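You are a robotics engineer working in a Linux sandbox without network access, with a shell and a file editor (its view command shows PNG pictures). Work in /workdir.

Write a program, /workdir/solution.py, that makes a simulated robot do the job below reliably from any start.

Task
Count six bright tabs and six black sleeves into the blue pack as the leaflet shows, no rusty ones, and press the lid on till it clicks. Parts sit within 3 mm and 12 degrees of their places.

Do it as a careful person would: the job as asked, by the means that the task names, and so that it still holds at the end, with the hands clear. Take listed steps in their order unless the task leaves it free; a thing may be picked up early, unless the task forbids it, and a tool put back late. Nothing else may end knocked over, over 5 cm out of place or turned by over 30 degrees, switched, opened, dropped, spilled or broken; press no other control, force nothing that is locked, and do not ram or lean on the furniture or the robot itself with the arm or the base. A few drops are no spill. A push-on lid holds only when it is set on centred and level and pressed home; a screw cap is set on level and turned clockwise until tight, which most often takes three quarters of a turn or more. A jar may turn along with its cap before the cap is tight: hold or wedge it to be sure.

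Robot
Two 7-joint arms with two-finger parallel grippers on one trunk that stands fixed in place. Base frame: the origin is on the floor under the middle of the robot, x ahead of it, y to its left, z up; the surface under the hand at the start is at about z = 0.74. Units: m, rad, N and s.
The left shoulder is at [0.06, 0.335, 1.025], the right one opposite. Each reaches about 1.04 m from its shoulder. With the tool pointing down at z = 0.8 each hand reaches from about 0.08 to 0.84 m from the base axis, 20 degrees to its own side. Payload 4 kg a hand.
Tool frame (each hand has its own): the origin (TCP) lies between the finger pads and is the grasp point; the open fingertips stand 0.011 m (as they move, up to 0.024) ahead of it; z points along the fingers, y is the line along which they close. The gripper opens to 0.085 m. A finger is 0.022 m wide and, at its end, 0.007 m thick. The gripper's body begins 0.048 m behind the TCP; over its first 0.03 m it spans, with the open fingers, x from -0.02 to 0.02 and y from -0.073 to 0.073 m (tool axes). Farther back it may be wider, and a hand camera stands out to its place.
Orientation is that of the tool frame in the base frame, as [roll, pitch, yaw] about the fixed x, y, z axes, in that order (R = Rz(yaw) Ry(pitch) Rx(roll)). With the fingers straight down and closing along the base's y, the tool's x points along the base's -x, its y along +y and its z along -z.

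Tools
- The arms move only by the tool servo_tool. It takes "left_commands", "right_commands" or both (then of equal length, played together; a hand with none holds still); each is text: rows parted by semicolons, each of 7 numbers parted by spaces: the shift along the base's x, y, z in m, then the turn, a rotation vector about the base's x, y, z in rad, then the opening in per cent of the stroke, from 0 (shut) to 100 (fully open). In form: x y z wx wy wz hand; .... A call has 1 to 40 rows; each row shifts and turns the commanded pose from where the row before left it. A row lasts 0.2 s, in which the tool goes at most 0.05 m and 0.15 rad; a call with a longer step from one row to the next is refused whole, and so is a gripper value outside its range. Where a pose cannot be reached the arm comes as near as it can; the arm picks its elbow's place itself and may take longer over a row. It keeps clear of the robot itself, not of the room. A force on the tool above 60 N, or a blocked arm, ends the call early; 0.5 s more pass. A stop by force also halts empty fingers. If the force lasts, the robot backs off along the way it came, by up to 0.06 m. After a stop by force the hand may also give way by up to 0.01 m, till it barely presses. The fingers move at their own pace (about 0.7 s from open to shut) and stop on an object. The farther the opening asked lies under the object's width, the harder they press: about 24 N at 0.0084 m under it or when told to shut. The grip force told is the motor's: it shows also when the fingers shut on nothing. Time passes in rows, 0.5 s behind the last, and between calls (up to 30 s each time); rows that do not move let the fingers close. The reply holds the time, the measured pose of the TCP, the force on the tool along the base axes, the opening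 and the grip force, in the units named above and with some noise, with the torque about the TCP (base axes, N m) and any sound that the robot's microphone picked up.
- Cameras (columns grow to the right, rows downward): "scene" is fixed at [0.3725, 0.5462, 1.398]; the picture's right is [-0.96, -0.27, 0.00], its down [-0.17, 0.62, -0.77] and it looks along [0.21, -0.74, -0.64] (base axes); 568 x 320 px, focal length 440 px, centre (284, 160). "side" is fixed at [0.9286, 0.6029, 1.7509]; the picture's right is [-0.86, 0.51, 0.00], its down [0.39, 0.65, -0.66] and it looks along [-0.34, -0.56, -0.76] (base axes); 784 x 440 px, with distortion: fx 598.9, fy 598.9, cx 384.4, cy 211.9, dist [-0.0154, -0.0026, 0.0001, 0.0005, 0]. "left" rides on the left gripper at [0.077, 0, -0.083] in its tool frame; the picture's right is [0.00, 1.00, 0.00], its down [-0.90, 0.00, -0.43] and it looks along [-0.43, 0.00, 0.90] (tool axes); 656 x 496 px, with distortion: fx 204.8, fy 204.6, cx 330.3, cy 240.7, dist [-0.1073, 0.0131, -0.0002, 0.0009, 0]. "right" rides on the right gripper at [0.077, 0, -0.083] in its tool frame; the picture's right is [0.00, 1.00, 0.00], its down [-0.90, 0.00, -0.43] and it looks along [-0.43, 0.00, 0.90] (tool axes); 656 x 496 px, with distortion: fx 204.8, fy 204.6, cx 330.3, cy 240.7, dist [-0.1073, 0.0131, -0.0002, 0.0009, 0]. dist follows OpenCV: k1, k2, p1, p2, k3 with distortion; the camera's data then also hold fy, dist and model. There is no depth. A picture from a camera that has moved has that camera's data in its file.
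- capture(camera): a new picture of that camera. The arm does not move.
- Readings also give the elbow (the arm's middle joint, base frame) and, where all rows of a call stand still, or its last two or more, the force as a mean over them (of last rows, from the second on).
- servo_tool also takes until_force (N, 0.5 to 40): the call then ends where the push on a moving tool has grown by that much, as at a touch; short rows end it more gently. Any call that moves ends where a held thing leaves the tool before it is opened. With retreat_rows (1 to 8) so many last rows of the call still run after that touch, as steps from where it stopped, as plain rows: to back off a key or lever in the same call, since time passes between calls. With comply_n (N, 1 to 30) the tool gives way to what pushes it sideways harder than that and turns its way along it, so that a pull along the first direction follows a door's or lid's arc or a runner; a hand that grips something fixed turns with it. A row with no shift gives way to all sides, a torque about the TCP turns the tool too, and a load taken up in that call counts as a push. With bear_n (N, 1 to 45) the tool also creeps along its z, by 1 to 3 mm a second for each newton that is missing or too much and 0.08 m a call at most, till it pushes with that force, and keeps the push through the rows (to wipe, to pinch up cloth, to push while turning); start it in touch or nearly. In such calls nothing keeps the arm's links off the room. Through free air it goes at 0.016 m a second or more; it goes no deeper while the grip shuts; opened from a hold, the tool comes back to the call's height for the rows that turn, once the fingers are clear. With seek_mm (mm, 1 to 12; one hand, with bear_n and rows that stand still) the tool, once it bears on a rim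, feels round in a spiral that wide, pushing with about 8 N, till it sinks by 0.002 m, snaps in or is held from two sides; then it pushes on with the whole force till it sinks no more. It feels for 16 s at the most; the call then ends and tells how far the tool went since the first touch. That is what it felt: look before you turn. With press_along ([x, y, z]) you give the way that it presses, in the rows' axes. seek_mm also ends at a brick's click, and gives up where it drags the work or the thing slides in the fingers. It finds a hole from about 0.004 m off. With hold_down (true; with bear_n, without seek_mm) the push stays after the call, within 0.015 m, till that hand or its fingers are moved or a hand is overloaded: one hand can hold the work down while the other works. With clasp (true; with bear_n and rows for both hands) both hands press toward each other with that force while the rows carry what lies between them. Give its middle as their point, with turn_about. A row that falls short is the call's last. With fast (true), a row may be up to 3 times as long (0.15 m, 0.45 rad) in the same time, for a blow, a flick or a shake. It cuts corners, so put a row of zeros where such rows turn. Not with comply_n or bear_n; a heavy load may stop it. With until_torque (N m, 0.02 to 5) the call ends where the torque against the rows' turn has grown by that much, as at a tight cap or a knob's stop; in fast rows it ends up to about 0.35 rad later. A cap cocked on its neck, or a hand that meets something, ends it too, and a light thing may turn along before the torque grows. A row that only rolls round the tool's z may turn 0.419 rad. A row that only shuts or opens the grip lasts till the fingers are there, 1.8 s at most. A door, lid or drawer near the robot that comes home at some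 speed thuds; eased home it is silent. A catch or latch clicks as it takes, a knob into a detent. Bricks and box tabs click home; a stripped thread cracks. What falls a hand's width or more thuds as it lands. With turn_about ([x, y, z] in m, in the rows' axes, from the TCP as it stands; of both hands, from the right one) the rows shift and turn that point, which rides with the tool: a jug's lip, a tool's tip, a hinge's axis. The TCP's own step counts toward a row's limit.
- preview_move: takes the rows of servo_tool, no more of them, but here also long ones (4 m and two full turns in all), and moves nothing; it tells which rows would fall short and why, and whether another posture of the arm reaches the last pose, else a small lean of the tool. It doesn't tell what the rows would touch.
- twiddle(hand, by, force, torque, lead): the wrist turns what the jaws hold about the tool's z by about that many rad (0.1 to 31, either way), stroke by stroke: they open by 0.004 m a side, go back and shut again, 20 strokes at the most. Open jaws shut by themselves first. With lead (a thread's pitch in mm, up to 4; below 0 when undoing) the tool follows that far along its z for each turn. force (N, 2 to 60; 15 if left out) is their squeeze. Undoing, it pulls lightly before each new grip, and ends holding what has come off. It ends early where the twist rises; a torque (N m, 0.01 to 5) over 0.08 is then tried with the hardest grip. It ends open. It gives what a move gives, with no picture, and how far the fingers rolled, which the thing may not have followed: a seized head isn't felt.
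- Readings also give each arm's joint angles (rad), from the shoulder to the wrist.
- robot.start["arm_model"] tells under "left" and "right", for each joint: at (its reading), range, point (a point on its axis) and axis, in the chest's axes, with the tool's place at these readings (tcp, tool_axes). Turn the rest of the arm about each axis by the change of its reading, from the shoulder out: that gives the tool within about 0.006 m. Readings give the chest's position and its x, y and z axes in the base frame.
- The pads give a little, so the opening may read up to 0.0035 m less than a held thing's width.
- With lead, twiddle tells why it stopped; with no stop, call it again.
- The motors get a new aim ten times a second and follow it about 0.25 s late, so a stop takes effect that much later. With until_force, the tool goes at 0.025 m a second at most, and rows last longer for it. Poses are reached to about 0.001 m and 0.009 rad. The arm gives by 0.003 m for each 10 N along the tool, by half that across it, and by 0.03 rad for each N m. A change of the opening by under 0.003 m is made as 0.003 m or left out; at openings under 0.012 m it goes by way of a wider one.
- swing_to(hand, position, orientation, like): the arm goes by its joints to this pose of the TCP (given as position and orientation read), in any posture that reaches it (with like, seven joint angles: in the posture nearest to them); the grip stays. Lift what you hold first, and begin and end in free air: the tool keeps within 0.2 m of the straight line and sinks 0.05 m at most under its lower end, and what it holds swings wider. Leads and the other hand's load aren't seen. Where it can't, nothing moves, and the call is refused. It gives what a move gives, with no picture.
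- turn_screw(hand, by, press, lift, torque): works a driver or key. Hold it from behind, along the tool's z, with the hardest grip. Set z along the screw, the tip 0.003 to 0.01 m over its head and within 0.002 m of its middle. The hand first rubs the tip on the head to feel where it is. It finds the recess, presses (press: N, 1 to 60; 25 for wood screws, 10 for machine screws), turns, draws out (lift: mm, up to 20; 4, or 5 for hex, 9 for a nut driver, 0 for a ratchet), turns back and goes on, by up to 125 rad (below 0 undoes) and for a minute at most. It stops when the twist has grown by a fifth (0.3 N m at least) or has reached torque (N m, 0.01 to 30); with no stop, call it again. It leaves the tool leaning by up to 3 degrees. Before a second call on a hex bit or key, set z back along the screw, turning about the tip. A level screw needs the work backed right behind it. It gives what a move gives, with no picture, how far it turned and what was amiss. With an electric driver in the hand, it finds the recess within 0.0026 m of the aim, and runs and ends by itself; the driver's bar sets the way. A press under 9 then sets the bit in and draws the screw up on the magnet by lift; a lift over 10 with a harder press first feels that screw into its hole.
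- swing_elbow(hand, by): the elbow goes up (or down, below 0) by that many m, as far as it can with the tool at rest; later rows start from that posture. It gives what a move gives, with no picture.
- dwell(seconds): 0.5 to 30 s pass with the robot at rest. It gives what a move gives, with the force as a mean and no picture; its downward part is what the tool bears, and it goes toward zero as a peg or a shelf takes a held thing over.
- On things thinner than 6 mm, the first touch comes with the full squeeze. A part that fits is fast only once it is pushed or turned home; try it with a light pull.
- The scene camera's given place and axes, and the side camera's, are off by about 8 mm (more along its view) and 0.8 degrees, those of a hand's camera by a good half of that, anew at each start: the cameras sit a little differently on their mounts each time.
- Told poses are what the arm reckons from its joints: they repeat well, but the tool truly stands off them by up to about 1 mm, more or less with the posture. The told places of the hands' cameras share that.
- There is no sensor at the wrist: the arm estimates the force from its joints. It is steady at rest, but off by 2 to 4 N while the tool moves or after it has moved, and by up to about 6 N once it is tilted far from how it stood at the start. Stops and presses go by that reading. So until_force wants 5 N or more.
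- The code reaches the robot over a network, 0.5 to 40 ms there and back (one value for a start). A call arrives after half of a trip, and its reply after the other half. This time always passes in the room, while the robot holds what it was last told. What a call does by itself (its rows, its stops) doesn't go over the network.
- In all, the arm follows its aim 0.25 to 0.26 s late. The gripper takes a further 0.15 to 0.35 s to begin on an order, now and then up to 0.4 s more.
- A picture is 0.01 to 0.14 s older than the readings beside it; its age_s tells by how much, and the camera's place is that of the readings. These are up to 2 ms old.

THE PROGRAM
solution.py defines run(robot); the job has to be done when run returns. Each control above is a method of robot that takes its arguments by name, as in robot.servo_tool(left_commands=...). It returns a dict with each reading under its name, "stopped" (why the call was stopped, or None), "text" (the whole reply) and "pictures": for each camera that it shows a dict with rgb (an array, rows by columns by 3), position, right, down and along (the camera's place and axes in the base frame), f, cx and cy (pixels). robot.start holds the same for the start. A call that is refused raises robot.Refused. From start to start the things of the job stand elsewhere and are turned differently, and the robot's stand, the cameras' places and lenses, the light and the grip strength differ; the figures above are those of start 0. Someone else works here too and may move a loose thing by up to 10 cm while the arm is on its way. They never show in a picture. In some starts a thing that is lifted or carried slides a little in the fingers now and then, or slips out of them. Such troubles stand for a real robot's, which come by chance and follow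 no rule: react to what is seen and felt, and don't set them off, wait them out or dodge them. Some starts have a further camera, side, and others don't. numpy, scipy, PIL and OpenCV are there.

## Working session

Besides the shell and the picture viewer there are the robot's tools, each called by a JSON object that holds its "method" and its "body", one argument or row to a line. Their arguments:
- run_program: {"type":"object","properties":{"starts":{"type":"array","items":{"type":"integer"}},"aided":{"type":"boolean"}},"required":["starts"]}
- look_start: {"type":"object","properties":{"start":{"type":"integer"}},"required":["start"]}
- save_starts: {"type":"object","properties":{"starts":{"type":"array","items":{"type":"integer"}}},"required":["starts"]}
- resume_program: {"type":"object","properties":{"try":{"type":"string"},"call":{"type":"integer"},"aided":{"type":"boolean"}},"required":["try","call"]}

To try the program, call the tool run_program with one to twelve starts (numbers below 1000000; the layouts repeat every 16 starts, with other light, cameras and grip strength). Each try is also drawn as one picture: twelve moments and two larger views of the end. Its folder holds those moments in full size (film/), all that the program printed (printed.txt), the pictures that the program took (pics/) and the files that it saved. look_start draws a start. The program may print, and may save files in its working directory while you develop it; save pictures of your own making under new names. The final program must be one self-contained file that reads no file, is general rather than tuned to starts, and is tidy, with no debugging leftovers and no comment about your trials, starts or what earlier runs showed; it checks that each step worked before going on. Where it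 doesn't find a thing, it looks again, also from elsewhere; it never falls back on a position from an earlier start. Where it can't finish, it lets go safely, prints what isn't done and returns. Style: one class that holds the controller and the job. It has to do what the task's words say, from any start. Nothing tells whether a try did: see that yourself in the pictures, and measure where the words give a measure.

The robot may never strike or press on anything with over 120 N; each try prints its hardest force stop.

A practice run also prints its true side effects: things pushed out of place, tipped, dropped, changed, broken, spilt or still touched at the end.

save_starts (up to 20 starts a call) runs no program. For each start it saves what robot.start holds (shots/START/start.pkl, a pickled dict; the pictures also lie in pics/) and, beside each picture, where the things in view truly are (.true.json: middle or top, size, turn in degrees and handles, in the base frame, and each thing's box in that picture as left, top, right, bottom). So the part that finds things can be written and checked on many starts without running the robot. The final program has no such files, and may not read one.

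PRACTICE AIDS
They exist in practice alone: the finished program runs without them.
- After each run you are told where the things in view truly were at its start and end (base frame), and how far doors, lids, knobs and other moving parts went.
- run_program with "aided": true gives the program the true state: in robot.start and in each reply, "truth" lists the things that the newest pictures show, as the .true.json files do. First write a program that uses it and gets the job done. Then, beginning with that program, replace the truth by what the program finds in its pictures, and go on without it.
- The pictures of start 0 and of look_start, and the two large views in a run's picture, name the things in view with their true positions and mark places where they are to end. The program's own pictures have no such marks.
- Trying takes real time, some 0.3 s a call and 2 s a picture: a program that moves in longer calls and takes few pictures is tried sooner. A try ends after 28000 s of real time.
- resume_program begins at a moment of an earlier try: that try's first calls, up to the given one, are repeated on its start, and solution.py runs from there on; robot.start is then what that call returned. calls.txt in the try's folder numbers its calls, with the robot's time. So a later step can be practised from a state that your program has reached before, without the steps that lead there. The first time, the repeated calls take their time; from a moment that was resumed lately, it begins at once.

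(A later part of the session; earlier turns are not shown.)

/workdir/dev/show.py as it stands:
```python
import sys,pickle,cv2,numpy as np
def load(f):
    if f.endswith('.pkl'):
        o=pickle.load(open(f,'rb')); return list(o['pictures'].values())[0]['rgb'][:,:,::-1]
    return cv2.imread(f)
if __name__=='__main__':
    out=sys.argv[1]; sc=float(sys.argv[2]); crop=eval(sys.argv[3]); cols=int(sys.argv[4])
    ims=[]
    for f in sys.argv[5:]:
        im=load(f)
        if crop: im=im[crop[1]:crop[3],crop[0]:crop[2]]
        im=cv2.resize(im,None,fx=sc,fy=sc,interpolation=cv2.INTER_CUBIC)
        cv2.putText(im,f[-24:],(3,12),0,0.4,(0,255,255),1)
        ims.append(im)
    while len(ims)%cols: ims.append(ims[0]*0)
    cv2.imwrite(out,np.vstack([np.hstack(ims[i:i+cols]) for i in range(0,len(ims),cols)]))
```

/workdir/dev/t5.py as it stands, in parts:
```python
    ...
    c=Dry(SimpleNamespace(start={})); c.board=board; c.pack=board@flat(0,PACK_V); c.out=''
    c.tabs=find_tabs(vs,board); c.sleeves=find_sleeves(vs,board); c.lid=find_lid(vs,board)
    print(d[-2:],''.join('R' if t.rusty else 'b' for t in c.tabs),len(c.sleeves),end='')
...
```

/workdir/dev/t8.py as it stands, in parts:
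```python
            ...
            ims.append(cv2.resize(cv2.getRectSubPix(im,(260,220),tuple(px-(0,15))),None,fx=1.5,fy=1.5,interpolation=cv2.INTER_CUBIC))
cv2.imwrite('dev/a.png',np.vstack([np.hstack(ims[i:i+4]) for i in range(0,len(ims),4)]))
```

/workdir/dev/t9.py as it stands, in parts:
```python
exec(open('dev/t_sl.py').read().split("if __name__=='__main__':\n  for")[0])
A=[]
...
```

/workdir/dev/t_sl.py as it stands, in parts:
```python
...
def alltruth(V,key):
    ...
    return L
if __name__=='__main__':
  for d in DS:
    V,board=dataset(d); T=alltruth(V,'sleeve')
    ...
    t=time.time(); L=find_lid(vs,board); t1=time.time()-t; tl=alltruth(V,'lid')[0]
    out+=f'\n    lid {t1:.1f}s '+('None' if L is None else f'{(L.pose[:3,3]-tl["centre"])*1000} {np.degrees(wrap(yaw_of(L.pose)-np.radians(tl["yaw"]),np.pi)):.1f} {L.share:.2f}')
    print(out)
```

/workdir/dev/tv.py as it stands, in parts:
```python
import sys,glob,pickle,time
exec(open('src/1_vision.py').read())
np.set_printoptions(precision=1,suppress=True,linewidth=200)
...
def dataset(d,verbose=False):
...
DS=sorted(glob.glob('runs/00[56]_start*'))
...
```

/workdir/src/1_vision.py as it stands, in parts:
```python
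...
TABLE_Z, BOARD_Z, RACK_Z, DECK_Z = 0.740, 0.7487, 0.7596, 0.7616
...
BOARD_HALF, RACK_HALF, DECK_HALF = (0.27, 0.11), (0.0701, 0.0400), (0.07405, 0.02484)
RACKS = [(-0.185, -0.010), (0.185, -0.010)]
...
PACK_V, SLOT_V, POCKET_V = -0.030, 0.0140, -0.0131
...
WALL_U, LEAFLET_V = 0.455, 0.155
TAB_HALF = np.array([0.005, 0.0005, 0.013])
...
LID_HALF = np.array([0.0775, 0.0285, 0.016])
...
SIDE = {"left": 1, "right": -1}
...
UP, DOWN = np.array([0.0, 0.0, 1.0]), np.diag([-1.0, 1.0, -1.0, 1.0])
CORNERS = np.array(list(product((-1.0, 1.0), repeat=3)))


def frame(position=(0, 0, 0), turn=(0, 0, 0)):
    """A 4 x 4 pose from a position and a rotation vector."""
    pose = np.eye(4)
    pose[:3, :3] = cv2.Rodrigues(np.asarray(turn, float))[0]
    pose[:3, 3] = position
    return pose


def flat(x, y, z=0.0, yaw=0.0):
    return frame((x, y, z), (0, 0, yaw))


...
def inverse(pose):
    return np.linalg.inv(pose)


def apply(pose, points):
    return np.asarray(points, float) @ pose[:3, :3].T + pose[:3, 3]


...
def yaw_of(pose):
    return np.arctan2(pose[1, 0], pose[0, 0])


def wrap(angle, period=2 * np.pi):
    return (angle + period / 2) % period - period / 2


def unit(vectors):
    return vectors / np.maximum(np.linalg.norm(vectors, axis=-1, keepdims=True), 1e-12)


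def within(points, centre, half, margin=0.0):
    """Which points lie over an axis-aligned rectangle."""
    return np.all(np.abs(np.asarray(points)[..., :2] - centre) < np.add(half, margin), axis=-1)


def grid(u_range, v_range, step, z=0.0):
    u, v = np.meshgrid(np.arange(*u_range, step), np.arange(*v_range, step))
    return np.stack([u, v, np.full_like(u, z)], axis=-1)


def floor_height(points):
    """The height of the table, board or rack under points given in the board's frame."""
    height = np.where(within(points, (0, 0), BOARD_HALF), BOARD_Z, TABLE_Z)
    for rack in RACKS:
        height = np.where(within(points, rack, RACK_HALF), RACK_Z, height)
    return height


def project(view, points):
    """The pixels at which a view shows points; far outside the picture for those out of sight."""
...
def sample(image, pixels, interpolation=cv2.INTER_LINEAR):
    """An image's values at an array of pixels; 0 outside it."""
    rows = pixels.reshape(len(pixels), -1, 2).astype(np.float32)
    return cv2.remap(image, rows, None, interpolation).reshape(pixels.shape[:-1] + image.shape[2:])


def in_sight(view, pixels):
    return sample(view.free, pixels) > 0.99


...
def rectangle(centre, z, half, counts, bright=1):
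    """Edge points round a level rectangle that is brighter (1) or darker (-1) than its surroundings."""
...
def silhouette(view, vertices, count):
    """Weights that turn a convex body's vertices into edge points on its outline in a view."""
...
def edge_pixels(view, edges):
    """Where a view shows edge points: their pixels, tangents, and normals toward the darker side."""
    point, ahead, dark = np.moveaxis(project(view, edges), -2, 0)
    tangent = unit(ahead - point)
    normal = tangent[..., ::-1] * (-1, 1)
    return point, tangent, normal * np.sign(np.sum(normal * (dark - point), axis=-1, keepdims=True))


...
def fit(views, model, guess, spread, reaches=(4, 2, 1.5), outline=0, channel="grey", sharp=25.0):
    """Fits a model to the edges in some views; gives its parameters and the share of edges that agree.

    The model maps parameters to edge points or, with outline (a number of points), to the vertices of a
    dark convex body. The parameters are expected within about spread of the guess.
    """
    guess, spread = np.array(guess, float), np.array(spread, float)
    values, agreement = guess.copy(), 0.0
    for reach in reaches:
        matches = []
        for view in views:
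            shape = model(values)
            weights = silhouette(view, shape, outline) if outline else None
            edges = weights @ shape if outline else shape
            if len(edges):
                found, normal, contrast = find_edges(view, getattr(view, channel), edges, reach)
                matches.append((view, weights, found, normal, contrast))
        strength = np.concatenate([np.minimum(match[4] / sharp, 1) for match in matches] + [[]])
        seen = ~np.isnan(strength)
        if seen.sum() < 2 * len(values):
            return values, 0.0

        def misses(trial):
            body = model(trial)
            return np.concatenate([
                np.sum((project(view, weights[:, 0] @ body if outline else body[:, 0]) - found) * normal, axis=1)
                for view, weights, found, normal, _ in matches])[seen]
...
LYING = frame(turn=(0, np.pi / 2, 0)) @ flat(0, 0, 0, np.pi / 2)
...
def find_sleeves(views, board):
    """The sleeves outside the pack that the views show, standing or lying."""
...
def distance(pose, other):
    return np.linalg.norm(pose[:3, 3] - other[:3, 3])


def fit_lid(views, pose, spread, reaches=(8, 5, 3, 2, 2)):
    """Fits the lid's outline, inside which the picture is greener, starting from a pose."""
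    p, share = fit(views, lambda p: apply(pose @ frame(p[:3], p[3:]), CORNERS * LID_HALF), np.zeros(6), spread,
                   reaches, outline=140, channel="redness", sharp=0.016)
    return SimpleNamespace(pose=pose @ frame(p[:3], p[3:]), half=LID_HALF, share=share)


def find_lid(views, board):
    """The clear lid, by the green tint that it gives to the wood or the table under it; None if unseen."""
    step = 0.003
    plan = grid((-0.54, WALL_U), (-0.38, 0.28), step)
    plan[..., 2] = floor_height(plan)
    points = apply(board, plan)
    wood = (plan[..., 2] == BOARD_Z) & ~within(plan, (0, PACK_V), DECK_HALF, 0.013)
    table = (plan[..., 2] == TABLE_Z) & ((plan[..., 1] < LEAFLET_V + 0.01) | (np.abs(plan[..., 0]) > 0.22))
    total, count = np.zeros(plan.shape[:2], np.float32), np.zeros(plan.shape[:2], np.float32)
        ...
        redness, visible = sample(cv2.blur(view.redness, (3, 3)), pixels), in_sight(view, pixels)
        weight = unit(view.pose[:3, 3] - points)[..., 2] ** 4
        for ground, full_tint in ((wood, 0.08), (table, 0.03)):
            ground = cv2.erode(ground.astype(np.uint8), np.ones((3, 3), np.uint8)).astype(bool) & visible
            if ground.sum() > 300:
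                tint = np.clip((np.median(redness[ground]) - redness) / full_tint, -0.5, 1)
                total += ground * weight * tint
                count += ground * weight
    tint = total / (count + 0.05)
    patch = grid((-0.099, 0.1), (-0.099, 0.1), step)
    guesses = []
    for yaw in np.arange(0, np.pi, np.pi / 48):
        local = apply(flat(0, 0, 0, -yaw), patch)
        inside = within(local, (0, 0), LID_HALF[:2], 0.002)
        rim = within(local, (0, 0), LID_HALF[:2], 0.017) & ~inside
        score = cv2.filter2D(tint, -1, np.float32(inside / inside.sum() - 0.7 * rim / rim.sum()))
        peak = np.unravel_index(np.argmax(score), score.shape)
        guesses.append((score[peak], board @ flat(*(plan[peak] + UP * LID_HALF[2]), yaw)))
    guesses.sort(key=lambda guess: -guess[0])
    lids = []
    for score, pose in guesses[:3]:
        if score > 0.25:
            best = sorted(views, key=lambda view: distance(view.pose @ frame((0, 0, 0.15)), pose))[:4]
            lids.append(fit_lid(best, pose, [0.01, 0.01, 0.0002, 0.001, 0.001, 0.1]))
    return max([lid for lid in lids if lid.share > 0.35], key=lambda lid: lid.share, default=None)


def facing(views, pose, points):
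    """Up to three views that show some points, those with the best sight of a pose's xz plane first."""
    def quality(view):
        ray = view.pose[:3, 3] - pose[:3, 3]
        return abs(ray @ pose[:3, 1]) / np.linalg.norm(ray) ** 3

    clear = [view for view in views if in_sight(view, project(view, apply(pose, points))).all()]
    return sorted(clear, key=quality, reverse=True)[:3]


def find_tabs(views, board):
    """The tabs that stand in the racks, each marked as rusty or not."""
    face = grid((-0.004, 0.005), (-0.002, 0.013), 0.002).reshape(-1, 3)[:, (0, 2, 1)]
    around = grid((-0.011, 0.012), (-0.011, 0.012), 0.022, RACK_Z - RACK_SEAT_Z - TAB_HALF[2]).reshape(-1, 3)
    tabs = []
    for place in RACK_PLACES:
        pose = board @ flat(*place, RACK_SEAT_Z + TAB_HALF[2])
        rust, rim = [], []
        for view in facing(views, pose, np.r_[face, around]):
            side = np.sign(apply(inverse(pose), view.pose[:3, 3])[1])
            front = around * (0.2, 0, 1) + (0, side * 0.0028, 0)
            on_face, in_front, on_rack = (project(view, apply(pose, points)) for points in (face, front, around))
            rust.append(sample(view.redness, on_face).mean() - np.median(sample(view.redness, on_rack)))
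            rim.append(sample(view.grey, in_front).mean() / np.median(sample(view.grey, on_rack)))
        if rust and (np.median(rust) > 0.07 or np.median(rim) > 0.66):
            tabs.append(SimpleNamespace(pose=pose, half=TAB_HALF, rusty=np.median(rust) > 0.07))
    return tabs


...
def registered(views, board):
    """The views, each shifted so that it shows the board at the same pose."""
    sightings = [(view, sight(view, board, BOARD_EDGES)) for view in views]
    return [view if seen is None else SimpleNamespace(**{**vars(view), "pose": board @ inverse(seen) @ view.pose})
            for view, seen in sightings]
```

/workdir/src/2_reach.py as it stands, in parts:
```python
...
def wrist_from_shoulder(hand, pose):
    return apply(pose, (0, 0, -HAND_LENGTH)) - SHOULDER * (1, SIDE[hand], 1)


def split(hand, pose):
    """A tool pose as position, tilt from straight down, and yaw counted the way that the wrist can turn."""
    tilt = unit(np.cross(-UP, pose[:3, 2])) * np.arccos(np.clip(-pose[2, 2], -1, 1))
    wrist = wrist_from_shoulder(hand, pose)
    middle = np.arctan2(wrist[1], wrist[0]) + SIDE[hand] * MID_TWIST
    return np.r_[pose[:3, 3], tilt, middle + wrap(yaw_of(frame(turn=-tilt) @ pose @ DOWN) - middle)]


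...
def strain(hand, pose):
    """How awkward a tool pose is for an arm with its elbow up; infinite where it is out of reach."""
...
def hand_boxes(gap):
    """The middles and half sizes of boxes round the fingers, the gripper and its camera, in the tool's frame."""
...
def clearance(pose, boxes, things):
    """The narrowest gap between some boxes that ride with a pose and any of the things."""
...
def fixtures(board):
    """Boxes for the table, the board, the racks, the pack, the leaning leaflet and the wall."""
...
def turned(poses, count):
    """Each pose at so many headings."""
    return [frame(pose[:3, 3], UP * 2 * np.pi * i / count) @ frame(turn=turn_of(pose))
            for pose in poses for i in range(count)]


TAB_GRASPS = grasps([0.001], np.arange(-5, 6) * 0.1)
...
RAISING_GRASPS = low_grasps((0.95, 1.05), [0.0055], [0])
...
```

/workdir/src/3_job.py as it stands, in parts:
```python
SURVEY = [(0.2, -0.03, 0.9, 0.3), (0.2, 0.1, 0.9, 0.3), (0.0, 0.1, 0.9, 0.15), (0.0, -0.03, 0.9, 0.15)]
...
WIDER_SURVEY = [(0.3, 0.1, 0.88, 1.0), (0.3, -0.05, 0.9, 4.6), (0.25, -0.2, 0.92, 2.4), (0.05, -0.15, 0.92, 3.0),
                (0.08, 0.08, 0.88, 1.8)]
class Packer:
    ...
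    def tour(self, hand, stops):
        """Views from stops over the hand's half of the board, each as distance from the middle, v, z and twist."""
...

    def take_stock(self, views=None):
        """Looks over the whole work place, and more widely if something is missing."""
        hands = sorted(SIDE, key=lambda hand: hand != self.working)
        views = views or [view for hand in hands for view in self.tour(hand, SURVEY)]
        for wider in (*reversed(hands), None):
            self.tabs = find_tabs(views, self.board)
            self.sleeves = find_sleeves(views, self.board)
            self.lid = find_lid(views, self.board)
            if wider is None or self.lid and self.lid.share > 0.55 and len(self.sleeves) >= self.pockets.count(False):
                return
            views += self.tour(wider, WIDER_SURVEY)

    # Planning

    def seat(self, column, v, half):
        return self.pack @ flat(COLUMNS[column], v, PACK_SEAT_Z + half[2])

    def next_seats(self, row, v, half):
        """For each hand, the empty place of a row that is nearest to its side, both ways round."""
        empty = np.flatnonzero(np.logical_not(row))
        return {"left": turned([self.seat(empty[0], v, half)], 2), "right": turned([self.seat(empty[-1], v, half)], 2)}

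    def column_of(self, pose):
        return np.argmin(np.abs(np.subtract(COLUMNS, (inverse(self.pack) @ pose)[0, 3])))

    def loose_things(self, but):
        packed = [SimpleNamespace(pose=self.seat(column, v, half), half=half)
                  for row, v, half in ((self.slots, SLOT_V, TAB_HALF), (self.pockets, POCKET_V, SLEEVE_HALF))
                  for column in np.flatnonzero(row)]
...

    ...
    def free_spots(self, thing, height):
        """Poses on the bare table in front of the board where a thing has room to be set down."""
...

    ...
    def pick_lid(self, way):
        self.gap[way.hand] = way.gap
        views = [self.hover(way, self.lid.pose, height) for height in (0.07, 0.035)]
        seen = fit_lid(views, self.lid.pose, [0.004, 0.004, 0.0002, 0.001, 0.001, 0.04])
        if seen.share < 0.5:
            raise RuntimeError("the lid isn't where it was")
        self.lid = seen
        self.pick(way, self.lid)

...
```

```bash
cd /workdir && python3 - <<'EOF'
s=open('src/1_vision.py').read()
a=s.index('def fit_lid('); b=s.index('def find_lid(')
s=s[:a]+'''def match_lid(views, pose, span):
    """The shift of a pose, within a span, at which the lid's outline is best seen: its score and the new pose."""
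    shifts = grid((-span, span + 0.001), (-span, span + 0.001), 0.0015).reshape(-1, 3)
    total, count = np.zeros(len(shifts)), 1
    for view in views:
        vertices = apply(pose, LID_OUTLINE)
        edges = silhouette(view, vertices, 60) @ vertices
        if len(edges):
            normal, pixels = edge_pixels(view, edges)[2], project(view, edges[:, 0] + shifts[:, None])
            contrast = sample(view.redness, pixels - 2 * normal) - sample(view.redness, pixels + 2 * normal)
            visible = in_sight(view, pixels)
            total += np.sum(np.clip(contrast / 0.025, -1, 1) * visible, axis=1)
            count += visible.sum(axis=1).max()
    return total.max() / count, frame(shifts[np.argmax(total)]) @ pose


def fit_lid(views, pose, board):
    """Fits the outline of the resting lid, inside which the picture is greener, starting from a pose."""
    local = inverse(board) @ pose
    under_rim = floor_height(apply(local, rectangle((0, 0), 0, LID_HALF[:2], (12, 4))[:, 0]))
    level = under_rim.max() == floor_height(local[:3, 3])
    start = flat(*pose[:2, 3], (under_rim.max() if level else under_rim.mean()) + LID_HALF[2], yaw_of(pose))
    spread = [0.003, 0.003, *((0.0003, 0.001, 0.001) if level else (0.003, 0.08, 0.03)), 0.04]
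    p, share = fit(views, lambda p: apply(start @ frame(p[:3], p[3:]), LID_OUTLINE), np.zeros(6), spread,
                   (4, 3, 2, 2), outline=140, channel="redness", sharp=0.016)
    return SimpleNamespace(pose=start @ frame(p[:3], p[3:]), half=LID_HALF, share=share)


'''+s[b:]
a=s.index('    lids = []\n'); b=s.index('def facing(')
s=s[:a]+'''    matches = []
    for _, pose in guesses[:20]:
        nearest = sorted(views, key=lambda view: distance(view.pose @ frame((0, 0, 0.15)), pose))[:4]
        matches.append((*match_lid(nearest, pose, 0.03), nearest))
    score, pose, nearest = max(matches, key=lambda match: match[0])
    print(round(score,2),end=' ')
    return fit_lid(nearest, pose, board) if score > 0.4 else None


'''+s[b:]
s=s.replace('''CORNERS = np.array(list(product((-1.0, 1.0), repeat=3)))
''','''CORNERS = np.array(list(product((-1.0, 1.0), repeat=3)))
LID_OUTLINE = CORNERS * (0.0769, 0.0277, 0.0159)
''')
s=s.replace("np.median(rim) > 0.66","np.median(rim) > 0.62")
open('src/1_vision.py','w').write(s)
EOF
cat > dev/t7.py <<'EOF'
src=open('dev/t_sl.py').read().split("if __name__=='__main__':\n  for")[0]; exec(src)
exec(open('src/1_vision.py').read().replace("        if rust and (","        RIM.append(np.median(rim))\n        if rust and ("))
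for d in DS:
    V,board=dataset(d); vs=registered([v for v in V.values() if v.name.startswith(('sur')) or v.name[-2:] in('_0','_3') and v.name[:3]=='cal'],board)
    RIM=[]; find_tabs(vs,board); print(d[-2:],np.sort(RIM)[5:7]*100,len(find_sleeves(vs,board)),end=' '); t=time.time(); L=find_lid(vs,board); tl=alltruth(V,'lid')[0]
    f=lambda L:f'{(L.pose[:3,3]-tl["centre"])*1000} {np.degrees(wrap(yaw_of(L.pose)-np.radians(tl["yaw"]),np.pi)):.1f} {L.share:.2f}'
    print(round(time.time()-t,1),L and f(L),L and f(fit_lid([V['lid_b']],L.pose,board)),L and round(match_lid([V['lid_b']],L.pose,.004)[0],2),L and round(match_lid([V['lid_b']],L.pose@flat(.02,0),.004)[0],2))
EOF
python3 dev/t7.py
```

```text
t0 [47.2 73.8] 6 0.69 1.1 [-0.6 -0.8 -0.4] 0.4 0.82 [-0.3 -0.7  0.2] 0.6 0.80 0.77 0.59
11 [47.2 76.8] 6 0.45 0.5 [-1.6  3.6  0.1] 4.0 0.36 [-1.2  1.7 -0. ] 4.1 0.35 0.49 0.29
t9 [51.6 81. ] 6 0.73 1.0 [-0.2 -0.  -0.3] -0.3 0.79 [-1.   1.1  0.3] -0.2 0.93 0.88 0.69
17 [50.1 74.3] 5 0.81 1.0 [ 0.1 -1.3 -0.1] -0.0 0.85 [ 0.6 -1.1  0.3] -0.2 0.84 0.83 0.58
18 [50.7 73.8] 6 0.85 1.0 [-0.  -0.5 -0.3] -0.2 0.92 [0.7 0.1 0.2] 0.0 0.91 0.88 0.62
19 [49.2 75.2] 6 0.8 1.0 [-2.  -0.6 -0.6] -0.5 0.88 [-0.3 -0.3  0. ] -0.5 0.83 0.82 0.62
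20 [51.9 71.6] 6 0.84 1.0 [ 0.6 -0.6 -0.7] -0.1 0.85 [-0.2  0.4  0.1] -0.3 0.80 0.74 0.53
21 [49.6 76.8] 6 0.91 1.0 [-1.1 -0.3 -0.2] -0.4 0.83 [-1.1  0.2  0.5] -0.5 1.00 0.96 0.74
23 [47.9 76.5] 6 0.76 1.0 [-0.8  0.   0.2] 0.3 0.84 [0.  0.8 0.4] 0.2 0.81 0.8 0.54
24 [47.9 76.8] 6 0.92 1.1 [-0.5 -0.2 -0.8] -0.1 0.88 [-1.   0.   0.2] -0.2 1.00 0.95 0.75
26 [53.9 77.5] 6 0.87 1.0 [-0.2  0.8 -0.6] 0.3 0.88 [-0.2  0.5  0.4] 0.2 0.89 0.89 0.7
28 [48. 76.] 6 0.38 0.8 None None None None
29 [46.8 74.7] 6 0.83 1.0 [ 0.5  0.  -0.6] -0.5 0.84 [-0.2 -0.1  0.1] -0.7 0.82 0.79 0.57
30 [50.1 77.2] 6 0.79 1.0 [ 0.3 -0.2 -0.2] -0.2 0.72 [ 0.8 -0.2 -0.1] 0.2 0.68 0.69 0.47
31 [46.9 73.6] 6 0.84 1.0 [ 0.2 -0.2 -0.2] 0.2 0.88 [-0.2  0.3  0.1] 0.1 0.76 0.77 0.52
```

```bash
cd /workdir && cat > dev/t10.py <<'EOF'
src=open('dev/t_sl.py').read().split("if __name__=='__main__':\n  for")[0]; exec(src)
exec(open('src/1_vision.py').read().replace("    print(round(score,2),end=' ')","    G.update(locals())"))
G={}; ims=[]
for d in DS:
    if d[-2:] not in('11','28'): continue
    V,board=dataset(d); vs=registered([v for v in V.values() if v.name.startswith(('sur')) or v.name[-2:] in('_0','_3') and v.name[:3]=='cal'],board)
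    L=find_lid(vs,board); tl=alltruth(V,'lid')[0]; P=flat(*tl['centre'],np.radians(tl['yaw']))
    f=lambda p:f'{(p[:3,3]-tl["centre"])*1000} {np.degrees(wrap(yaw_of(p)-np.radians(tl["yaw"]),np.pi)):.1f}'
    for g,m in list(zip(G['guesses'],G['matches']))[:9]: print(round(g[0],2),f(g[1]),round(m[0],2),f(m[1]))
    print([(v.name,round(float(match_lid([v],P,.002)[0]),2)) for v in G['nearest']])
    ims.append(cv2.resize(cv2.applyColorMap(np.clip((G['tint']+.5)*170,0,255).astype(np.uint8),cv2.COLORMAP_TURBO),None,fx=2,fy=2))
cv2.imwrite('dev/a.png',np.hstack(ims))
EOF
python3 dev/t10.py
```

```text
0.51 [18.6 19.4  0. ] -22.1 0.43 [20.1 34.4  0. ] -22.1
0.5 [18.6 19.4  0. ] -25.8 0.38 [44.1 37.4  0. ] -25.8
0.49 [18.6 19.4  0. ] -18.3 0.45 [18.6 34.4  0. ] -18.3
0.47 [21.5 19.7  0. ] -29.6 0.32 [-8.5 28.7  0. ] -29.6
0.45 [-5.1 14.4  0. ] -14.6 0.39 [-12.6  26.4   0. ] -14.6
0.45 [40.  15.3  0. ] -33.3 0.28 [19.  24.3  0. ] -33.3
0.44 [-7.8 11.1  0. ] -10.8 0.35 [ 1.2 -5.4  0. ] -10.8
0.44 [40.2 12.3  0. ] -37.1 0.28 [35.7 21.3  0. ] -37.1
0.43 [13.9  4.   0. ] -3.3 0.41 [-1.1 -0.5  0. ] -3.3
[('sur_right_0', 0.43), ('cal_right_3', 0.0), ('sur_right_1', 0.0), ('cal_right_0', 0.0)]
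0.82 [ 6.5 -5.9 -0.3] 3.4 0.38 [ 2.   0.1 -0.3] 3.4
0.79 [ 3.5 -6.  -0.3] -0.4 0.35 [ 0.5  1.5 -0.3] -0.4
0.76 [ 6.5 -5.9 -0.3] 7.1 0.31 [ 5.   1.6 -0.3] 7.1
0.74 [ 3.5 -6.  -0.3] -4.1 0.27 [ 2.  -0.  -0.3] -4.1
0.7 [ 3.5 -6.  -0.3] 10.9 0.28 [11.  -0.  -0.3] 10.9
0.69 [ 3.6 -9.  -0.3] -7.9 0.23 [ 5.1 -0.  -0.3] -7.9
0.65 [ 3.5 -6.  -0.3] 14.6 0.26 [14.   3.  -0.3] 14.6
0.64 [ 6.6 -8.9 -0.3] -11.6 0.2 [ 5.1  0.1 -0.3] -11.6
0.6 [ 3.6 -9.  -0.3] 18.4 0.22 [17.1  7.5 -0.3] 18.4
[('sur_left_1', 0.61), ('cal_left_3', 0.0), ('sur_left_0', 0.54), ('cal_left_0', 0.2)]
```

View /workdir/dev/a.png

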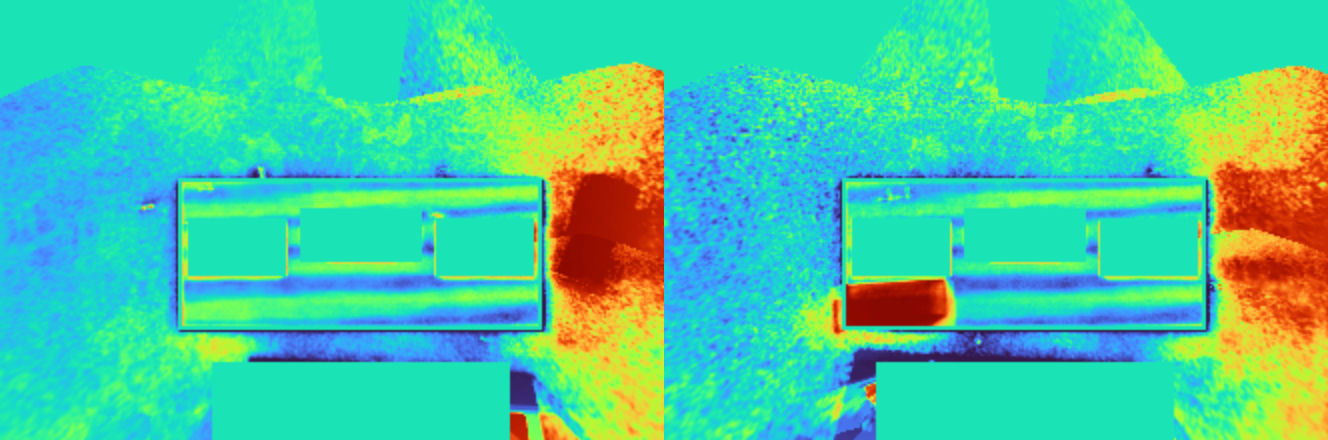

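```bash
cd /workdir && python3 - <<'EOF'
s=open('src/1_vision.py').read()
a=s.index('def find_lid('); b=s.index('def facing(')
s=s[:a]+'''def guess_lid(views, board):
    """Up to three rough poses for the clear lid, from the green tint that it gives to what lies under it."""
    step = 0.004
    plan = grid((-0.54, WALL_U), (-0.38, 0.28), step)
    plan[..., 2] = floor_height(plan)
    points = apply(board, plan)
    wood = (plan[..., 2] == BOARD_Z) & ~within(plan, (0, PACK_V), DECK_HALF, 0.013)
    table = (plan[..., 2] == TABLE_Z) & ((plan[..., 1] < LEAFLET_V + 0.01) | (np.abs(plan[..., 0]) > 0.3))
    total, count = np.zeros(plan.shape[:2], np.float32), np.zeros(plan.shape[:2], np.float32)
    for view in views:
        pixels = project(view, points)
        redness, visible = sample(cv2.blur(view.redness, (3, 3)), pixels), in_sight(view, pixels)
        weight = unit(view.pose[:3, 3] - points)[..., 2] ** 4
        for ground, full_tint in ((wood, 0.09), (table, 0.045)):
            ground = cv2.erode(ground.astype(np.uint8), np.ones((3, 3), np.uint8)).astype(bool) & visible
            if ground.sum() > 200:
                total += ground * weight * np.clip((np.median(redness[ground]) - redness) / full_tint, -1, 2)
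                count += ground * weight
    tint, known = total / (count + 0.05), count / (count + 0.05)

    def mean_tint(area):
        area = np.float32(area / area.sum())
        return cv2.filter2D(tint, -1, area) / (cv2.filter2D(known, -1, area) + 0.1)

    patch = grid((-0.1, 0.101), (-0.1, 0.101), step)
    yaws, scores, guesses = np.arange(24) * np.pi / 24, [], []
    for yaw in yaws:
        local = apply(flat(0, 0, 0, -yaw), patch)
        inside = within(local, (0, 0), LID_HALF[:2], 0.002)
        scores.append(mean_tint(inside) - mean_tint(within(local, (0, 0), LID_HALF[:2], 0.02) & ~inside))
    score = np.max(scores, axis=0)
    while len(guesses) < 3 and score.max() > 0.25:
        peak = np.unravel_index(np.argmax(score), score.shape)
        print(round(float(score[peak]),2),end=' ')
        guesses.append(board @ flat(*(plan[peak] + UP * LID_HALF[2]), yaws[np.argmax(scores, axis=0)[peak]]))
        score[within(plan, plan[peak][:2], (0.07, 0.07))] = 0
    return guesses


def find_lid(views, guess, board):
    """The lid, if close views show its outline near a guess."""
    score, pose = max([match_lid(views, guess @ flat(0, 0, 0, yaw), 0.036) for yaw in np.arange(-9, 10) * 0.05],
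                      key=lambda match: match[0])
    print(round(float(score),2),end=' ')
    return fit_lid(views, pose, board) if score > 0.45 else None


'''+s[b:]
open('src/1_vision.py','w').write(s)
EOF
cat > dev/t7.py <<'EOF'
src=open('dev/t_sl.py').read().split("if __name__=='__main__':\n  for")[0]; exec(src)
for d in DS:
    V,board=dataset(d); vs=registered([v for v in V.values() if v.name.startswith(('sur')) or v.name[-2:] in('_0','_3') and v.name[:3]=='cal'],board)
    print(d[-2:],end=' '); t=time.time(); G=guess_lid(vs,board); tl=alltruth(V,'lid')[0]
    g=lambda p:f'{(p[:3,3]-tl["centre"])*1000} {np.degrees(wrap(yaw_of(p)-np.radians(tl["yaw"]),np.pi)):.1f}'
    print(g(G[0]),end=' | '); L=find_lid([V['lid_a'],V['lid_b']],G[0],board); print(L and g(L.pose),L and round(L.share,2),round(time.time()-t,1),end=' false:')
    for q in G[1:]: find_lid(sorted(V.values(),key=lambda v:distance(v.pose@frame((0,0,.15)),q))[:2],q,board)
    print()
EOF
python3 dev/t7.py
```

```text
t0 0.69 0.51 0.4 [ 1.6 -5.4 -0.3] 18.7 | 0.72 [-0.5 -0.7 -0.4] 0.5 0.79 0.9 false:0.2 0.36 
11 0.39 0.33 0.32 [  3.1 -23.    0. ] 0.4 | 0.55 [ 1.1 -0.9 -0. ] 0.5 0.41 0.8 false:0.42 0.54 
t9 0.75 0.58 0.46 [10.1 -7.6 -0.3] -4.4 | 0.76 [-0.8  0.6 -0. ] -0.3 0.87 0.8 false:0.69 0.45 
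17 0.83 0.55 0.52 [ 6.9 -4.5 -0.3] -2.3 | 0.79 [ 0.6 -1.1 -0.1] -0.1 0.9 0.8 false:0.5 0.56 
18 0.76 0.43 0.37 [ 4.2 -1.2 -0.3] 2.8 | 0.74 [ 0.5  0.1 -0.4] -0.1 0.83 0.8 false:0.54 0.39 
19 0.39 0.35 0.34 [ 134.1 -161.    -9. ] 52.5 | 0.27 None None 0.7 false:0.4 0.73 
20 0.68 0.4 0.37 [-2.  -1.9 -0.3] 11.3 | 0.75 [0.1 0.1 0.6] -0.1 0.8 0.8 false:0.4 0.62 
21 0.76 0.53 0.41 [  9.7 -11.8  -0.3] -0.4 | 0.89 [-0.9  0.1  0.2] -0.4 0.91 0.9 false:0.56 0.31 
23 0.68 0.44 0.37 [-5.8 -8.4 -0.3] 18.7 | 0.8 [0.6 0.6 1. ] 0.5 0.83 0.8 false:0.45 0.43 
24 0.76 0.55 0.51 [  8.2 -12.8  -0.3] -0.0 | 0.85 [-0.9  0.   0.2] -0.1 0.93 0.8 false:0.44 0.38 
26 0.58 0.45 0.4 [-9.5 -0.5 -0.3] 0.3 | 0.84 [0.  0.4 0.3] 0.3 0.9 0.8 false:0.24 0.43 
28 0.84 0.52 0.49 [ 6.5 -6.9 -0.3] 3.4 | 0.79 [-0.6 -0.2 -0. ] 0.3 0.82 0.8 false:0.32 0.28 
29 0.57 0.31 0.3 [-12.1 -22.1  -0.3] 21.5 | 0.84 [-0.1 -0.3 -0.1] -0.4 0.87 0.8 false:0.54 0.3 
30 0.65 0.62 0.61 [293.1  -9.   -9. ] 6.8 | 0.0 None None 0.6 false:0.44 0.48 
31 0.58 0.35 0.35 [-10.8 -18.   -0.3] 22.6 | 0.79 [-0.6 -0.4 -0.3] 0.2 0.81 0.8 false:0.26 0.61 
```

```bash
cd /workdir && python3 - <<'EOF'
s=open('src/1_vision.py').read()
s=s.replace("((wood, 0.09), (table, 0.045))","((wood, 0.08), (table, 0.035))").replace("/ full_tint, -1, 2)","/ full_tint, -0.5, 1.5)")
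a=s.index('    tint, known = total'); b=s.index('    patch = grid(')
s=s[:a]+"    tint = total / (count + 0.05)\n"+s[b:]
s=s.replace("""        scores.append(mean_tint(inside) - mean_tint(within(local, (0, 0), LID_HALF[:2], 0.02) & ~inside))
""","""        rim = within(local, (0, 0), LID_HALF[:2], 0.02) & ~inside
        scores.append(cv2.filter2D(tint, -1, np.float32(inside / inside.sum() - 0.8 * rim / rim.sum())))
""")
s=s.replace('''def match_lid(''','''def without_outlines(view, board):
    """The view less the outlines of the board, the racks and the pack, which could pass for the lid's."""
    rims = [((0, 0), BOARD_Z, BOARD_HALF), ((0, 0), TABLE_Z, BOARD_HALF), ((0, 0), TABLE_Z, (WALL_U + 0.005, 0.42))]
    for centre, half, top in [((0, PACK_V), np.add(DECK_HALF, margin), 0.755) for margin in (0, 0.004, 0.012)] + [
            (rack, RACK_HALF, RACK_Z) for rack in RACKS]:
        rims += [(centre, BOARD_Z, half), (centre, top, half)]
    free = view.free.copy()
    for centre, z, half in rims:
        for pixel in project(view, apply(board, rectangle(centre, z, half, (300, 300))[:, 0])):
            cv2.circle(free, (round(pixel[0]), round(pixel[1])), 4, 0, -1)
    return SimpleNamespace(**{**vars(view), "free": free})


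def match_lid(''')
s=s.replace("""    total, count = np.zeros(len(shifts)), 1
""","""    total, count = np.zeros(len(shifts)), np.full(len(shifts), 8.0 * len(views))
""").replace("count += visible.sum(axis=1).max()","count += visible.sum(axis=1)").replace("return total.max() / count, frame(shifts[np.argmax(total)]) @ pose","return np.max(total / count), frame(shifts[np.argmax(total / count)]) @ pose")
s=s.replace("""    score, pose = max([match_lid(views, guess""","""    views = [without_outlines(view, board) for view in views]
    score, pose = max([match_lid(views, guess""")
open('src/1_vision.py','w').write(s)
EOF
python3 dev/t7.py
```

```text
t0 0.81 0.51 0.37 [-6.3 -5.  -0.3] 18.7 | 0.78 [-0.6 -0.7 -0.2] 0.5 0.84 0.8 false:0.46 0.48 
11 0.6 0.4 0.35 [  3.1 -23.    0. ] 0.4 | 0.55 [ 1.5 -1.9 -0.6] -0.6 0.45 0.7 false:0.28 0.16 
t9 0.91 0.51 0.44 [10.4 -3.6 -0.3] -4.4 | 0.83 [-0.9  0.6  0.2] -0.3 0.91 0.7 false:0.49 0.46 
17 0.93 0.57 0.51 [ 2.7 -0.8 -0.3] -2.3 | 0.83 [ 0.6 -1.1 -0.1] -0.1 0.93 0.7 false:0.53 0.53 
18 0.92 0.48 0.43 [ 4.2 -1.2 -0.3] 2.8 | 0.82 [ 0.5  0.1 -0.3] -0.1 0.88 0.7 false:0.52 0.53 
19 0.44 0.28 0.25 [10.  -4.2 -9. ] -0.0 | 0.73 [ 1.1 -0.1 -1.9] -0.2 0.8 0.7 false:0.18 0.0 
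20 0.77 0.47 0.35 [-9.9 -1.  -0.3] 11.3 | 0.79 [0.1 0.1 0.6] -0.1 0.83 0.7 false:0.48 0.47 
21 0.95 0.54 0.53 [ 9.1  0.2 -0.3] -0.4 | 0.84 [-1.   0.1  0.1] -0.4 0.88 0.7 false:0.47 0.47 
23 0.78 0.47 0.32 [-9.8 -8.6 -0.3] 18.7 | 0.8 [0.5 0.6 1. ] 0.5 0.87 0.7 false:0.45 0.53 
24 0.95 0.52 0.51 [ 9.  -0.8 -0.3] -0.0 | 0.83 [-0.9 -0.  -0.1] -0.1 0.99 0.7 false:0.47 0.45 
26 0.64 0.37 0.32 [-17.5   0.   -0.3] 0.3 | 0.83 [-0.   0.4  0.3] 0.2 0.9 0.7 false:0.53 0.51 
28 1.01 0.53 0.46 [ 6.5 -6.9 -0.3] 3.4 | 0.81 [-0.7 -0.2 -0.2] 0.1 0.86 0.7 false:0.47 0.3 
29 0.66 0.34 0.26 [-16.1 -22.6  -0.3] 21.5 | 0.8 [-0.1 -0.3 -0.1] -0.4 0.89 0.7 false:0.39 0.45 
30 0.75 0.4 0.38 [ 1.  -3.  -0.3] -0.7 | 0.55 [ 0.5 -0.1 -0.7] -0.5 0.59 0.7 false:0.44 0.51 
31 0.71 0.37 0.36 [-14.8 -18.   -0.3] 22.6 | 0.8 [-0.6 -0.4 -0.3] 0.2 0.85 0.6 false:0.44 0.0 
```

```bash
cd /workdir && python3 - <<'EOF'
s=open('src/1_vision.py').read()
a=s.index('def match_lid('); b=s.index('def fit_lid(')
s=s[:a]+'''def match_lid(views, pose):
    """Shifts a pose till both the lid's sides and its ends are best seen; gives a score and the new pose."""
    shifts = grid((-0.036, 0.037), (-0.036, 0.037), 0.0015).reshape(-1, 3)
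    total, count = np.zeros((len(shifts), 2)), np.full((len(shifts), 2), 3.0 * len(views))
    for view in views:
        edges = silhouette(view, apply(pose, LID_OUTLINE), 70) @ apply(pose, LID_OUTLINE)
        if len(edges):
            normal, pixels = edge_pixels(view, edges)[2], project(view, edges[:, 0] + shifts[:, None])
            contrast = sample(view.redness, pixels - 2 * normal) - sample(view.redness, pixels + 2 * normal)
            on_side = np.abs(unit(edges[:, 1] - edges[:, 0]) @ pose[:3, 0]) > 0.7
            visible, groups = in_sight(view, pixels), np.float32([on_side, ~on_side]).T
            total += (np.clip(contrast / 0.025, -1, 1) * visible) @ groups
            count += visible @ groups
    scores = np.min(total / count, axis=1)
    return scores.max(), frame(shifts[np.argmax(scores)]) @ pose


'''+s[b:]
s=s.replace("match_lid(views, guess @ flat(0, 0, 0, yaw), 0.036) for yaw in np.arange(-9, 10) * 0.05]","match_lid(views, guess @ flat(0, 0, 0, yaw)) for yaw in np.arange(-15, 16) * 0.04]").replace("if score > 0.45 else None","if score > 0.35 else None")
open('src/1_vision.py','w').write(s)
EOF
python3 dev/t7.py | cut -d'|' -f2 | tr '\n' ';'; sed -i '/print(round(/d' src/1_vision.py; python3 - <<'EOF'
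s=open('/workdir/src/3_job.py').read()
a=s.index('    def take_stock('); b=s.index('    # Planning')
s=s[:a]+'''    def take_stock(self, views=None):
        """Looks over the whole work place, and more widely if something is missing."""
        hands = sorted(SIDE, key=lambda hand: hand != self.working)
        views = registered(views or [view for hand in hands for view in self.tour(hand, SURVEY)], self.board)
        self.lid = None
        for wider in (*reversed(hands), None):
            for guess in guess_lid(views, self.board):
                if not self.lid:
                    views += registered(self.look_for_lid(guess), self.board)
            self.tabs = find_tabs(views, self.board)
            self.sleeves = find_sleeves(views, self.board)
            if wider is None or self.lid and len(self.sleeves) >= self.pockets.count(False):
                return
            views += registered(self.tour(wider, WIDER_SURVEY), self.board)

    def look_for_lid(self, guess):
        """Looks closely at a place where the lid may be; gives the views taken."""
        hand = "left" if guess[1, 3] > 0 else "right"
        u, v, _ = apply(inverse(self.board), guess[:3, 3])
        views = self.tour(hand, [(-SIDE[hand] * min(u, 0.33), min(v, 0.1), z, twist) for z, twist in ((0.86, 0.4), (0.84, 1.6))])
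        self.lid = find_lid(views, guess, self.board)
        return views

'''+s[b:]
s=s.replace("""        seen = fit_lid(views, self.lid.pose, [0.004, 0.004, 0.0002, 0.001, 0.001, 0.04])
        if seen.share < 0.5:""","""        seen = find_lid(views, self.lid.pose, self.board)
        if not seen or distance(seen.pose, self.lid.pose) > 0.008:""")
open('/workdir/src/3_job.py','w').write(s)
s=open('/workdir/dev/t5.py').read()
s=s.replace("c.tabs=find_tabs","vs=registered(vs,board); c.tabs=find_tabs").replace("find_lid(vs,board)","find_lid([V['lid_a'],V['lid_b']],guess_lid(vs,board)[0],board)")
s=s.replace("for d in DS:\n","for d in DS:\n    if sys.argv[1:] and d[-2:] not in sys.argv[1:]: continue\n")
s+='''    if d[-2:]=='24':
        t=[t for t in c.tabs if not t.rusty]
        if t:
            t=t[0]; print(apply(inverse(board),t.pose[:3,3]*1)*1000)
            for g in TAB_GRASPS[:11]: print([(round(strain('right',p@g),2),round(np.linalg.norm(wrist_from_shoulder('right',p@g)),3),round(clearance(p@g,hand_boxes(.014),fixtures(board)),4),round(clearance(p@g,hand_boxes(.014),c.loose_things(t)),4)) for p in (t.pose,c.next_seats(c.slots,SLOT_V,TAB_HALF)['right'][0])])
    if d[-2:]=='23' and c.sleeves:
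        t=c.sleeves[0]; print(t.pose[:3,3]*1000,np.degrees(yaw_of(t.pose@inverse(LYING))))
        for h in SIDE:
            for g in RAISING_GRASPS: print(h,strain(h,t.pose@g),[round(strain(h,p@g),1) for p in turned(c.free_spots(t,.0105),12) if strain(h,p@g)<9])
'''
open('/workdir/dev/t5.py','w').write(s)
EOF
python3 dev/t5.py 23 24 | sed 's/np.float[0-9]*//g' | cut -c1-300
```

```text
 0.79 [-0.7 -0.8 -0.2] 0.3 0.83 1.3 false:0.29 0.16 ; 0.57 [ 1.1 -1.  -0.1] 0.5 0.4 1.1 false:0.23 0.14 ; 0.84 [-0.9  0.6  0.1] -0.3 0.91 1.1 false:0.27 0.21 ; 0.82 [ 0.6 -1.1 -0.1] -0.1 0.93 1.1 false:0.22 0.2 ; 0.83 [ 0.5  0.1 -0.3] -0.0 0.88 1.1 false:0.2 0.31 ; 0.7 [ 1.1 -0.6 -2.3] -0.5 0.78 1.1 false:0.2 0.0 ; 0.79 [0.1 0.1 0.6] -0.1 0.83 1.1 false:0.23 0.15 ; 0.83 [-1.   0.1  0.2] -0.4 0.88 0.9 false:0.15 0.2 ; 0.76 [0.6 0.6 0.9] 0.4 0.88 0.9 false:0.24 0.13 ; 0.83 [-0.9 -0.  -0.1] -0.1 0.99 0.9 false:0.15 0.24 ; 0.82 [-0.   0.4  0.3] 0.2 0.9 0.9 false:0.16 0.2 ; 0.8 [-1.   0.  -0.5] -0.8 0.81 0.9 false:0.23 0.19 ; 0.8 [-0.1 -0.3 -0.1] -0.4 0.89 0.9 false:0.3 0.2 ; 0.57 [ 0.5 -0.3 -0.6] -1.0 0.6 0.8 false:0.38 0.21 ; 0.81 [-0.6 -0.4 -0.3] 0.2 0.85 0.9 false:0.2 0.0 ;23 bRbbbbRb 6 Tr0:0.8>5 Tr0:1.0>4 Tl0:1.2>0 Tr0:1.4>3 Tr0:1.5>2 Tl0:2.0>1 Sl0:2.1>0 Sl0:2.3>1 Sr0:1.8>5 Sr0:2.3>4 Sr6:3.3>3 Lyr0:0.4>stage Lyr0:0.4>stage Lyr0:0.4>stage Lyr0:0.4>stage Lyr0:0.4>stage Lyr0:0.4>stage Lyr0:0.4>stage Lyr0:0.4>stage Lyr0:0.4>stage Lyr0:0.4>stage Lyr0:0.4>stage Lyr0:0.4>st
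[470.   57.6 744. ] 122.6878177791716
left inf [(1.1), (0.3), (0.3), (0.7), (0.7), (0.3), (0.3), (1.0), (0.4), (0.2), (0.3), (0.8), (0.7), (0.2), (0.2), (0.5), (0.8), (1.7), (0.4), (0.3), (0.7), (0.5), (0.3), (0.6), (0.7), (0.3), (0.3), (0.9), (0.5), (0.2), (0.3), (1.0), (1.4), (0.6), (0.4), (0.8), (1.4), (0.4), (0.3), (1.3), (1.1), (0.
left inf [(0.5), (0.2), (0.2), (0.6), (0.6), (0.2), (0.2), (0.5), (0.8), (0.2), (0.2), (0.2), (0.8), (0.7), (0.2), (0.1), (0.2), (0.3), (0.8), (0.3), (0.3), (0.7), (1.9), (0.5), (0.2), (0.4), (1.0), (1.4), (0.3), (0.2), (0.3), (0.9), (1.8), (0.5), (0.2), (0.2), (0.5), (0.6), (1.3), (0.4), (0.3), (0.
left inf []
left inf []
right inf [(1.0), (0.4), (1.0), (0.8), (0.5), (0.7), (0.4), (1.0), (1.0), (0.4), (0.8), (0.5), (0.4), (1.3), (0.7), (0.4), (1.1), (1.8), (0.4), (0.4), (1.3), (0.9), (0.4), (0.6), (1.3), (0.3), (0.5), (0.7), (0.4), (0.8), (1.6), (0.7), (0.3), (0.5), (0.8), (0.3), (0.4), (0.6), (0.3), (0.6), (0.6), (0
right inf [(0.8), (0.3), (0.8), (0.7), (0.5), (1.1), (0.5), (0.3), (0.8), (0.9), (0.4), (0.6), (0.4), (0.3), (1.1), (0.7), (0.4), (0.8), (1.3), (0.9), (0.3), (0.3), (1.2), (0.9), (0.3), (0.4), (0.8), (0.3), (0.4), (1.6), (0.6), (0.3), (0.5), (0.8), (1.6), (1.2), (0.4), (0.2), (0.4), (1.6), (0.8), (0
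right 1.1236646056416228 []
right 1.2365980012325855 []
24 bRbbbbRb 6 Tr0:0.9>5 Tr0:1.3>4 Tl0:1.5>0 Tl6:2.6>1 Tl6:3.1>2 !! no bright tab is within reach 0
[167. -35. 764.]
[((0.51), (0.665), (0.0054), (0.0008)), (inf, (0.768), (0.0042), (0.0065))]
[((0.38), (0.583), (0.0054), (0.0008)), ((0.58), (0.622), (0.0042), (0.0065))]
[((0.39), (0.652), (0.0054), (0.0008)), (inf, (0.75), (0.0042), (0.0065))]
[((0.37), (0.585), (0.0054), (0.0008)), ((0.63), (0.631), (0.0042), (0.0065))]
[((0.3), (0.64), (0.0054), (0.0008)), (inf, (0.733), (0.0042), (0.0065))]
[((0.38), (0.588), (0.0054), (0.0008)), ((0.72), (0.642), (0.0042), (0.0065))]
[((0.23), (0.628), (0.0054), (0.0008)), ((1.04), (0.716), (0.0042), (0.0065))]
[((0.43), (0.593), (0.0054), (0.0008)), ((0.86), (0.654), (0.0042), (0.0065))]
[((0.18), (0.618), (0.0054), (0.0008)), ((0.73), (0.699), (0.0042), (0.0065))]
[((0.51), (0.6), (0.0054), (0.0008)), ((1.05), (0.668), (0.0042), (0.0065))]
[((0.16), (0.608), (0.0054), (0.0008)), ((0.54), (0.683), (0.0042), (0.0075))]
```

```bash
cd /workdir && cat > dev/t11.py <<'EOF'
src=open('dev/t_sl.py').read().split("if __name__=='__main__':\n  for")[0]; exec(src)
for d in DS:
    V,board=dataset(d); print(int(d.split('start')[1])%16,' '.join(str(tuple(int(x) for x in apply(inverse(board),t['centre'])*1000)).replace(' ','')+('' if t['tilt']==0 else f"t{t['tilt']}") for t in alltruth(V,'sleeve')))
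EOF
python3 dev/t11.py;  python3 dev/show.py dev/a.png 2 "(150,60,500,330)" 2 runs/006_start24/rack_right.pkl runs/006_start24/sur_right_0.pkl
```

```text
0 (-214,97,759) (-69,-130,750) (-229,-70,759) (-55,121,750) (213,-64,759) (81,-108,759)
11 (-223,-97,759) (-148,-121,745)t90 (-314,-71,750) (119,-125,750) (107,-60,759) (182,126,750)
9 (99,-45,759) (54,-169,750) (-185,42,759) (123,57,759) (-42,-92,759) (-3,-121,744)t90
1 (-171,67,759) (-163,-108,759) (5,-129,750) (70,115,750) (192,93,759) (104,-103,759)
2 (-5,-103,759) (-174,-107,759) (-142,-87,759) (-104,-11,759) (214,-80,759) (65,144,750)
3 (-139,94,759) (-184,-80,759) (-127,69,759) (-174,44,759) (254,59,759) (216,-91,759)
4 (-310,51,750) (-176,122,744)t90 (20,-85,759) (104,-64,759) (-52,-76,759) (-100,3,759)
5 (-203,-130,750) (-92,-108,759) (-130,123,750) (170,-83,759) (231,52,759) (28,-127,750)
7 (99,40,759) (-209,-80,759) (-295,-38,750) (148,118,750) (-74,-122,744)t90 (234,-98,759)
8 (-269,43,759) (-255,-132,750) (161,-56,759) (241,-122,750) (-12,133,750) (279,-34,750)
10 (-212,48,759) (-93,-130,750) (-131,67,759) (237,-96,759) (102,-38,759) (321,3,750)
12 (-200,-84,759) (-175,-86,759) (-70,121,744)t90 (281,46,744)t90 (186,-124,750) (296,-31,750)
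13 (-78,96,759) (-41,-145,750) (-98,-65,759) (248,86,759) (197,-73,759) (159,-122,750)
14 (-290,-102,750) (-257,-97,759) (99,-57,759) (298,-26,750) (-6,98,759) (-107,66,759)
15 (-282,38,750) (-93,-74,759) (-10,60,759) (281,-32,744)t90 (44,-133,750) (-104,123,750)
```

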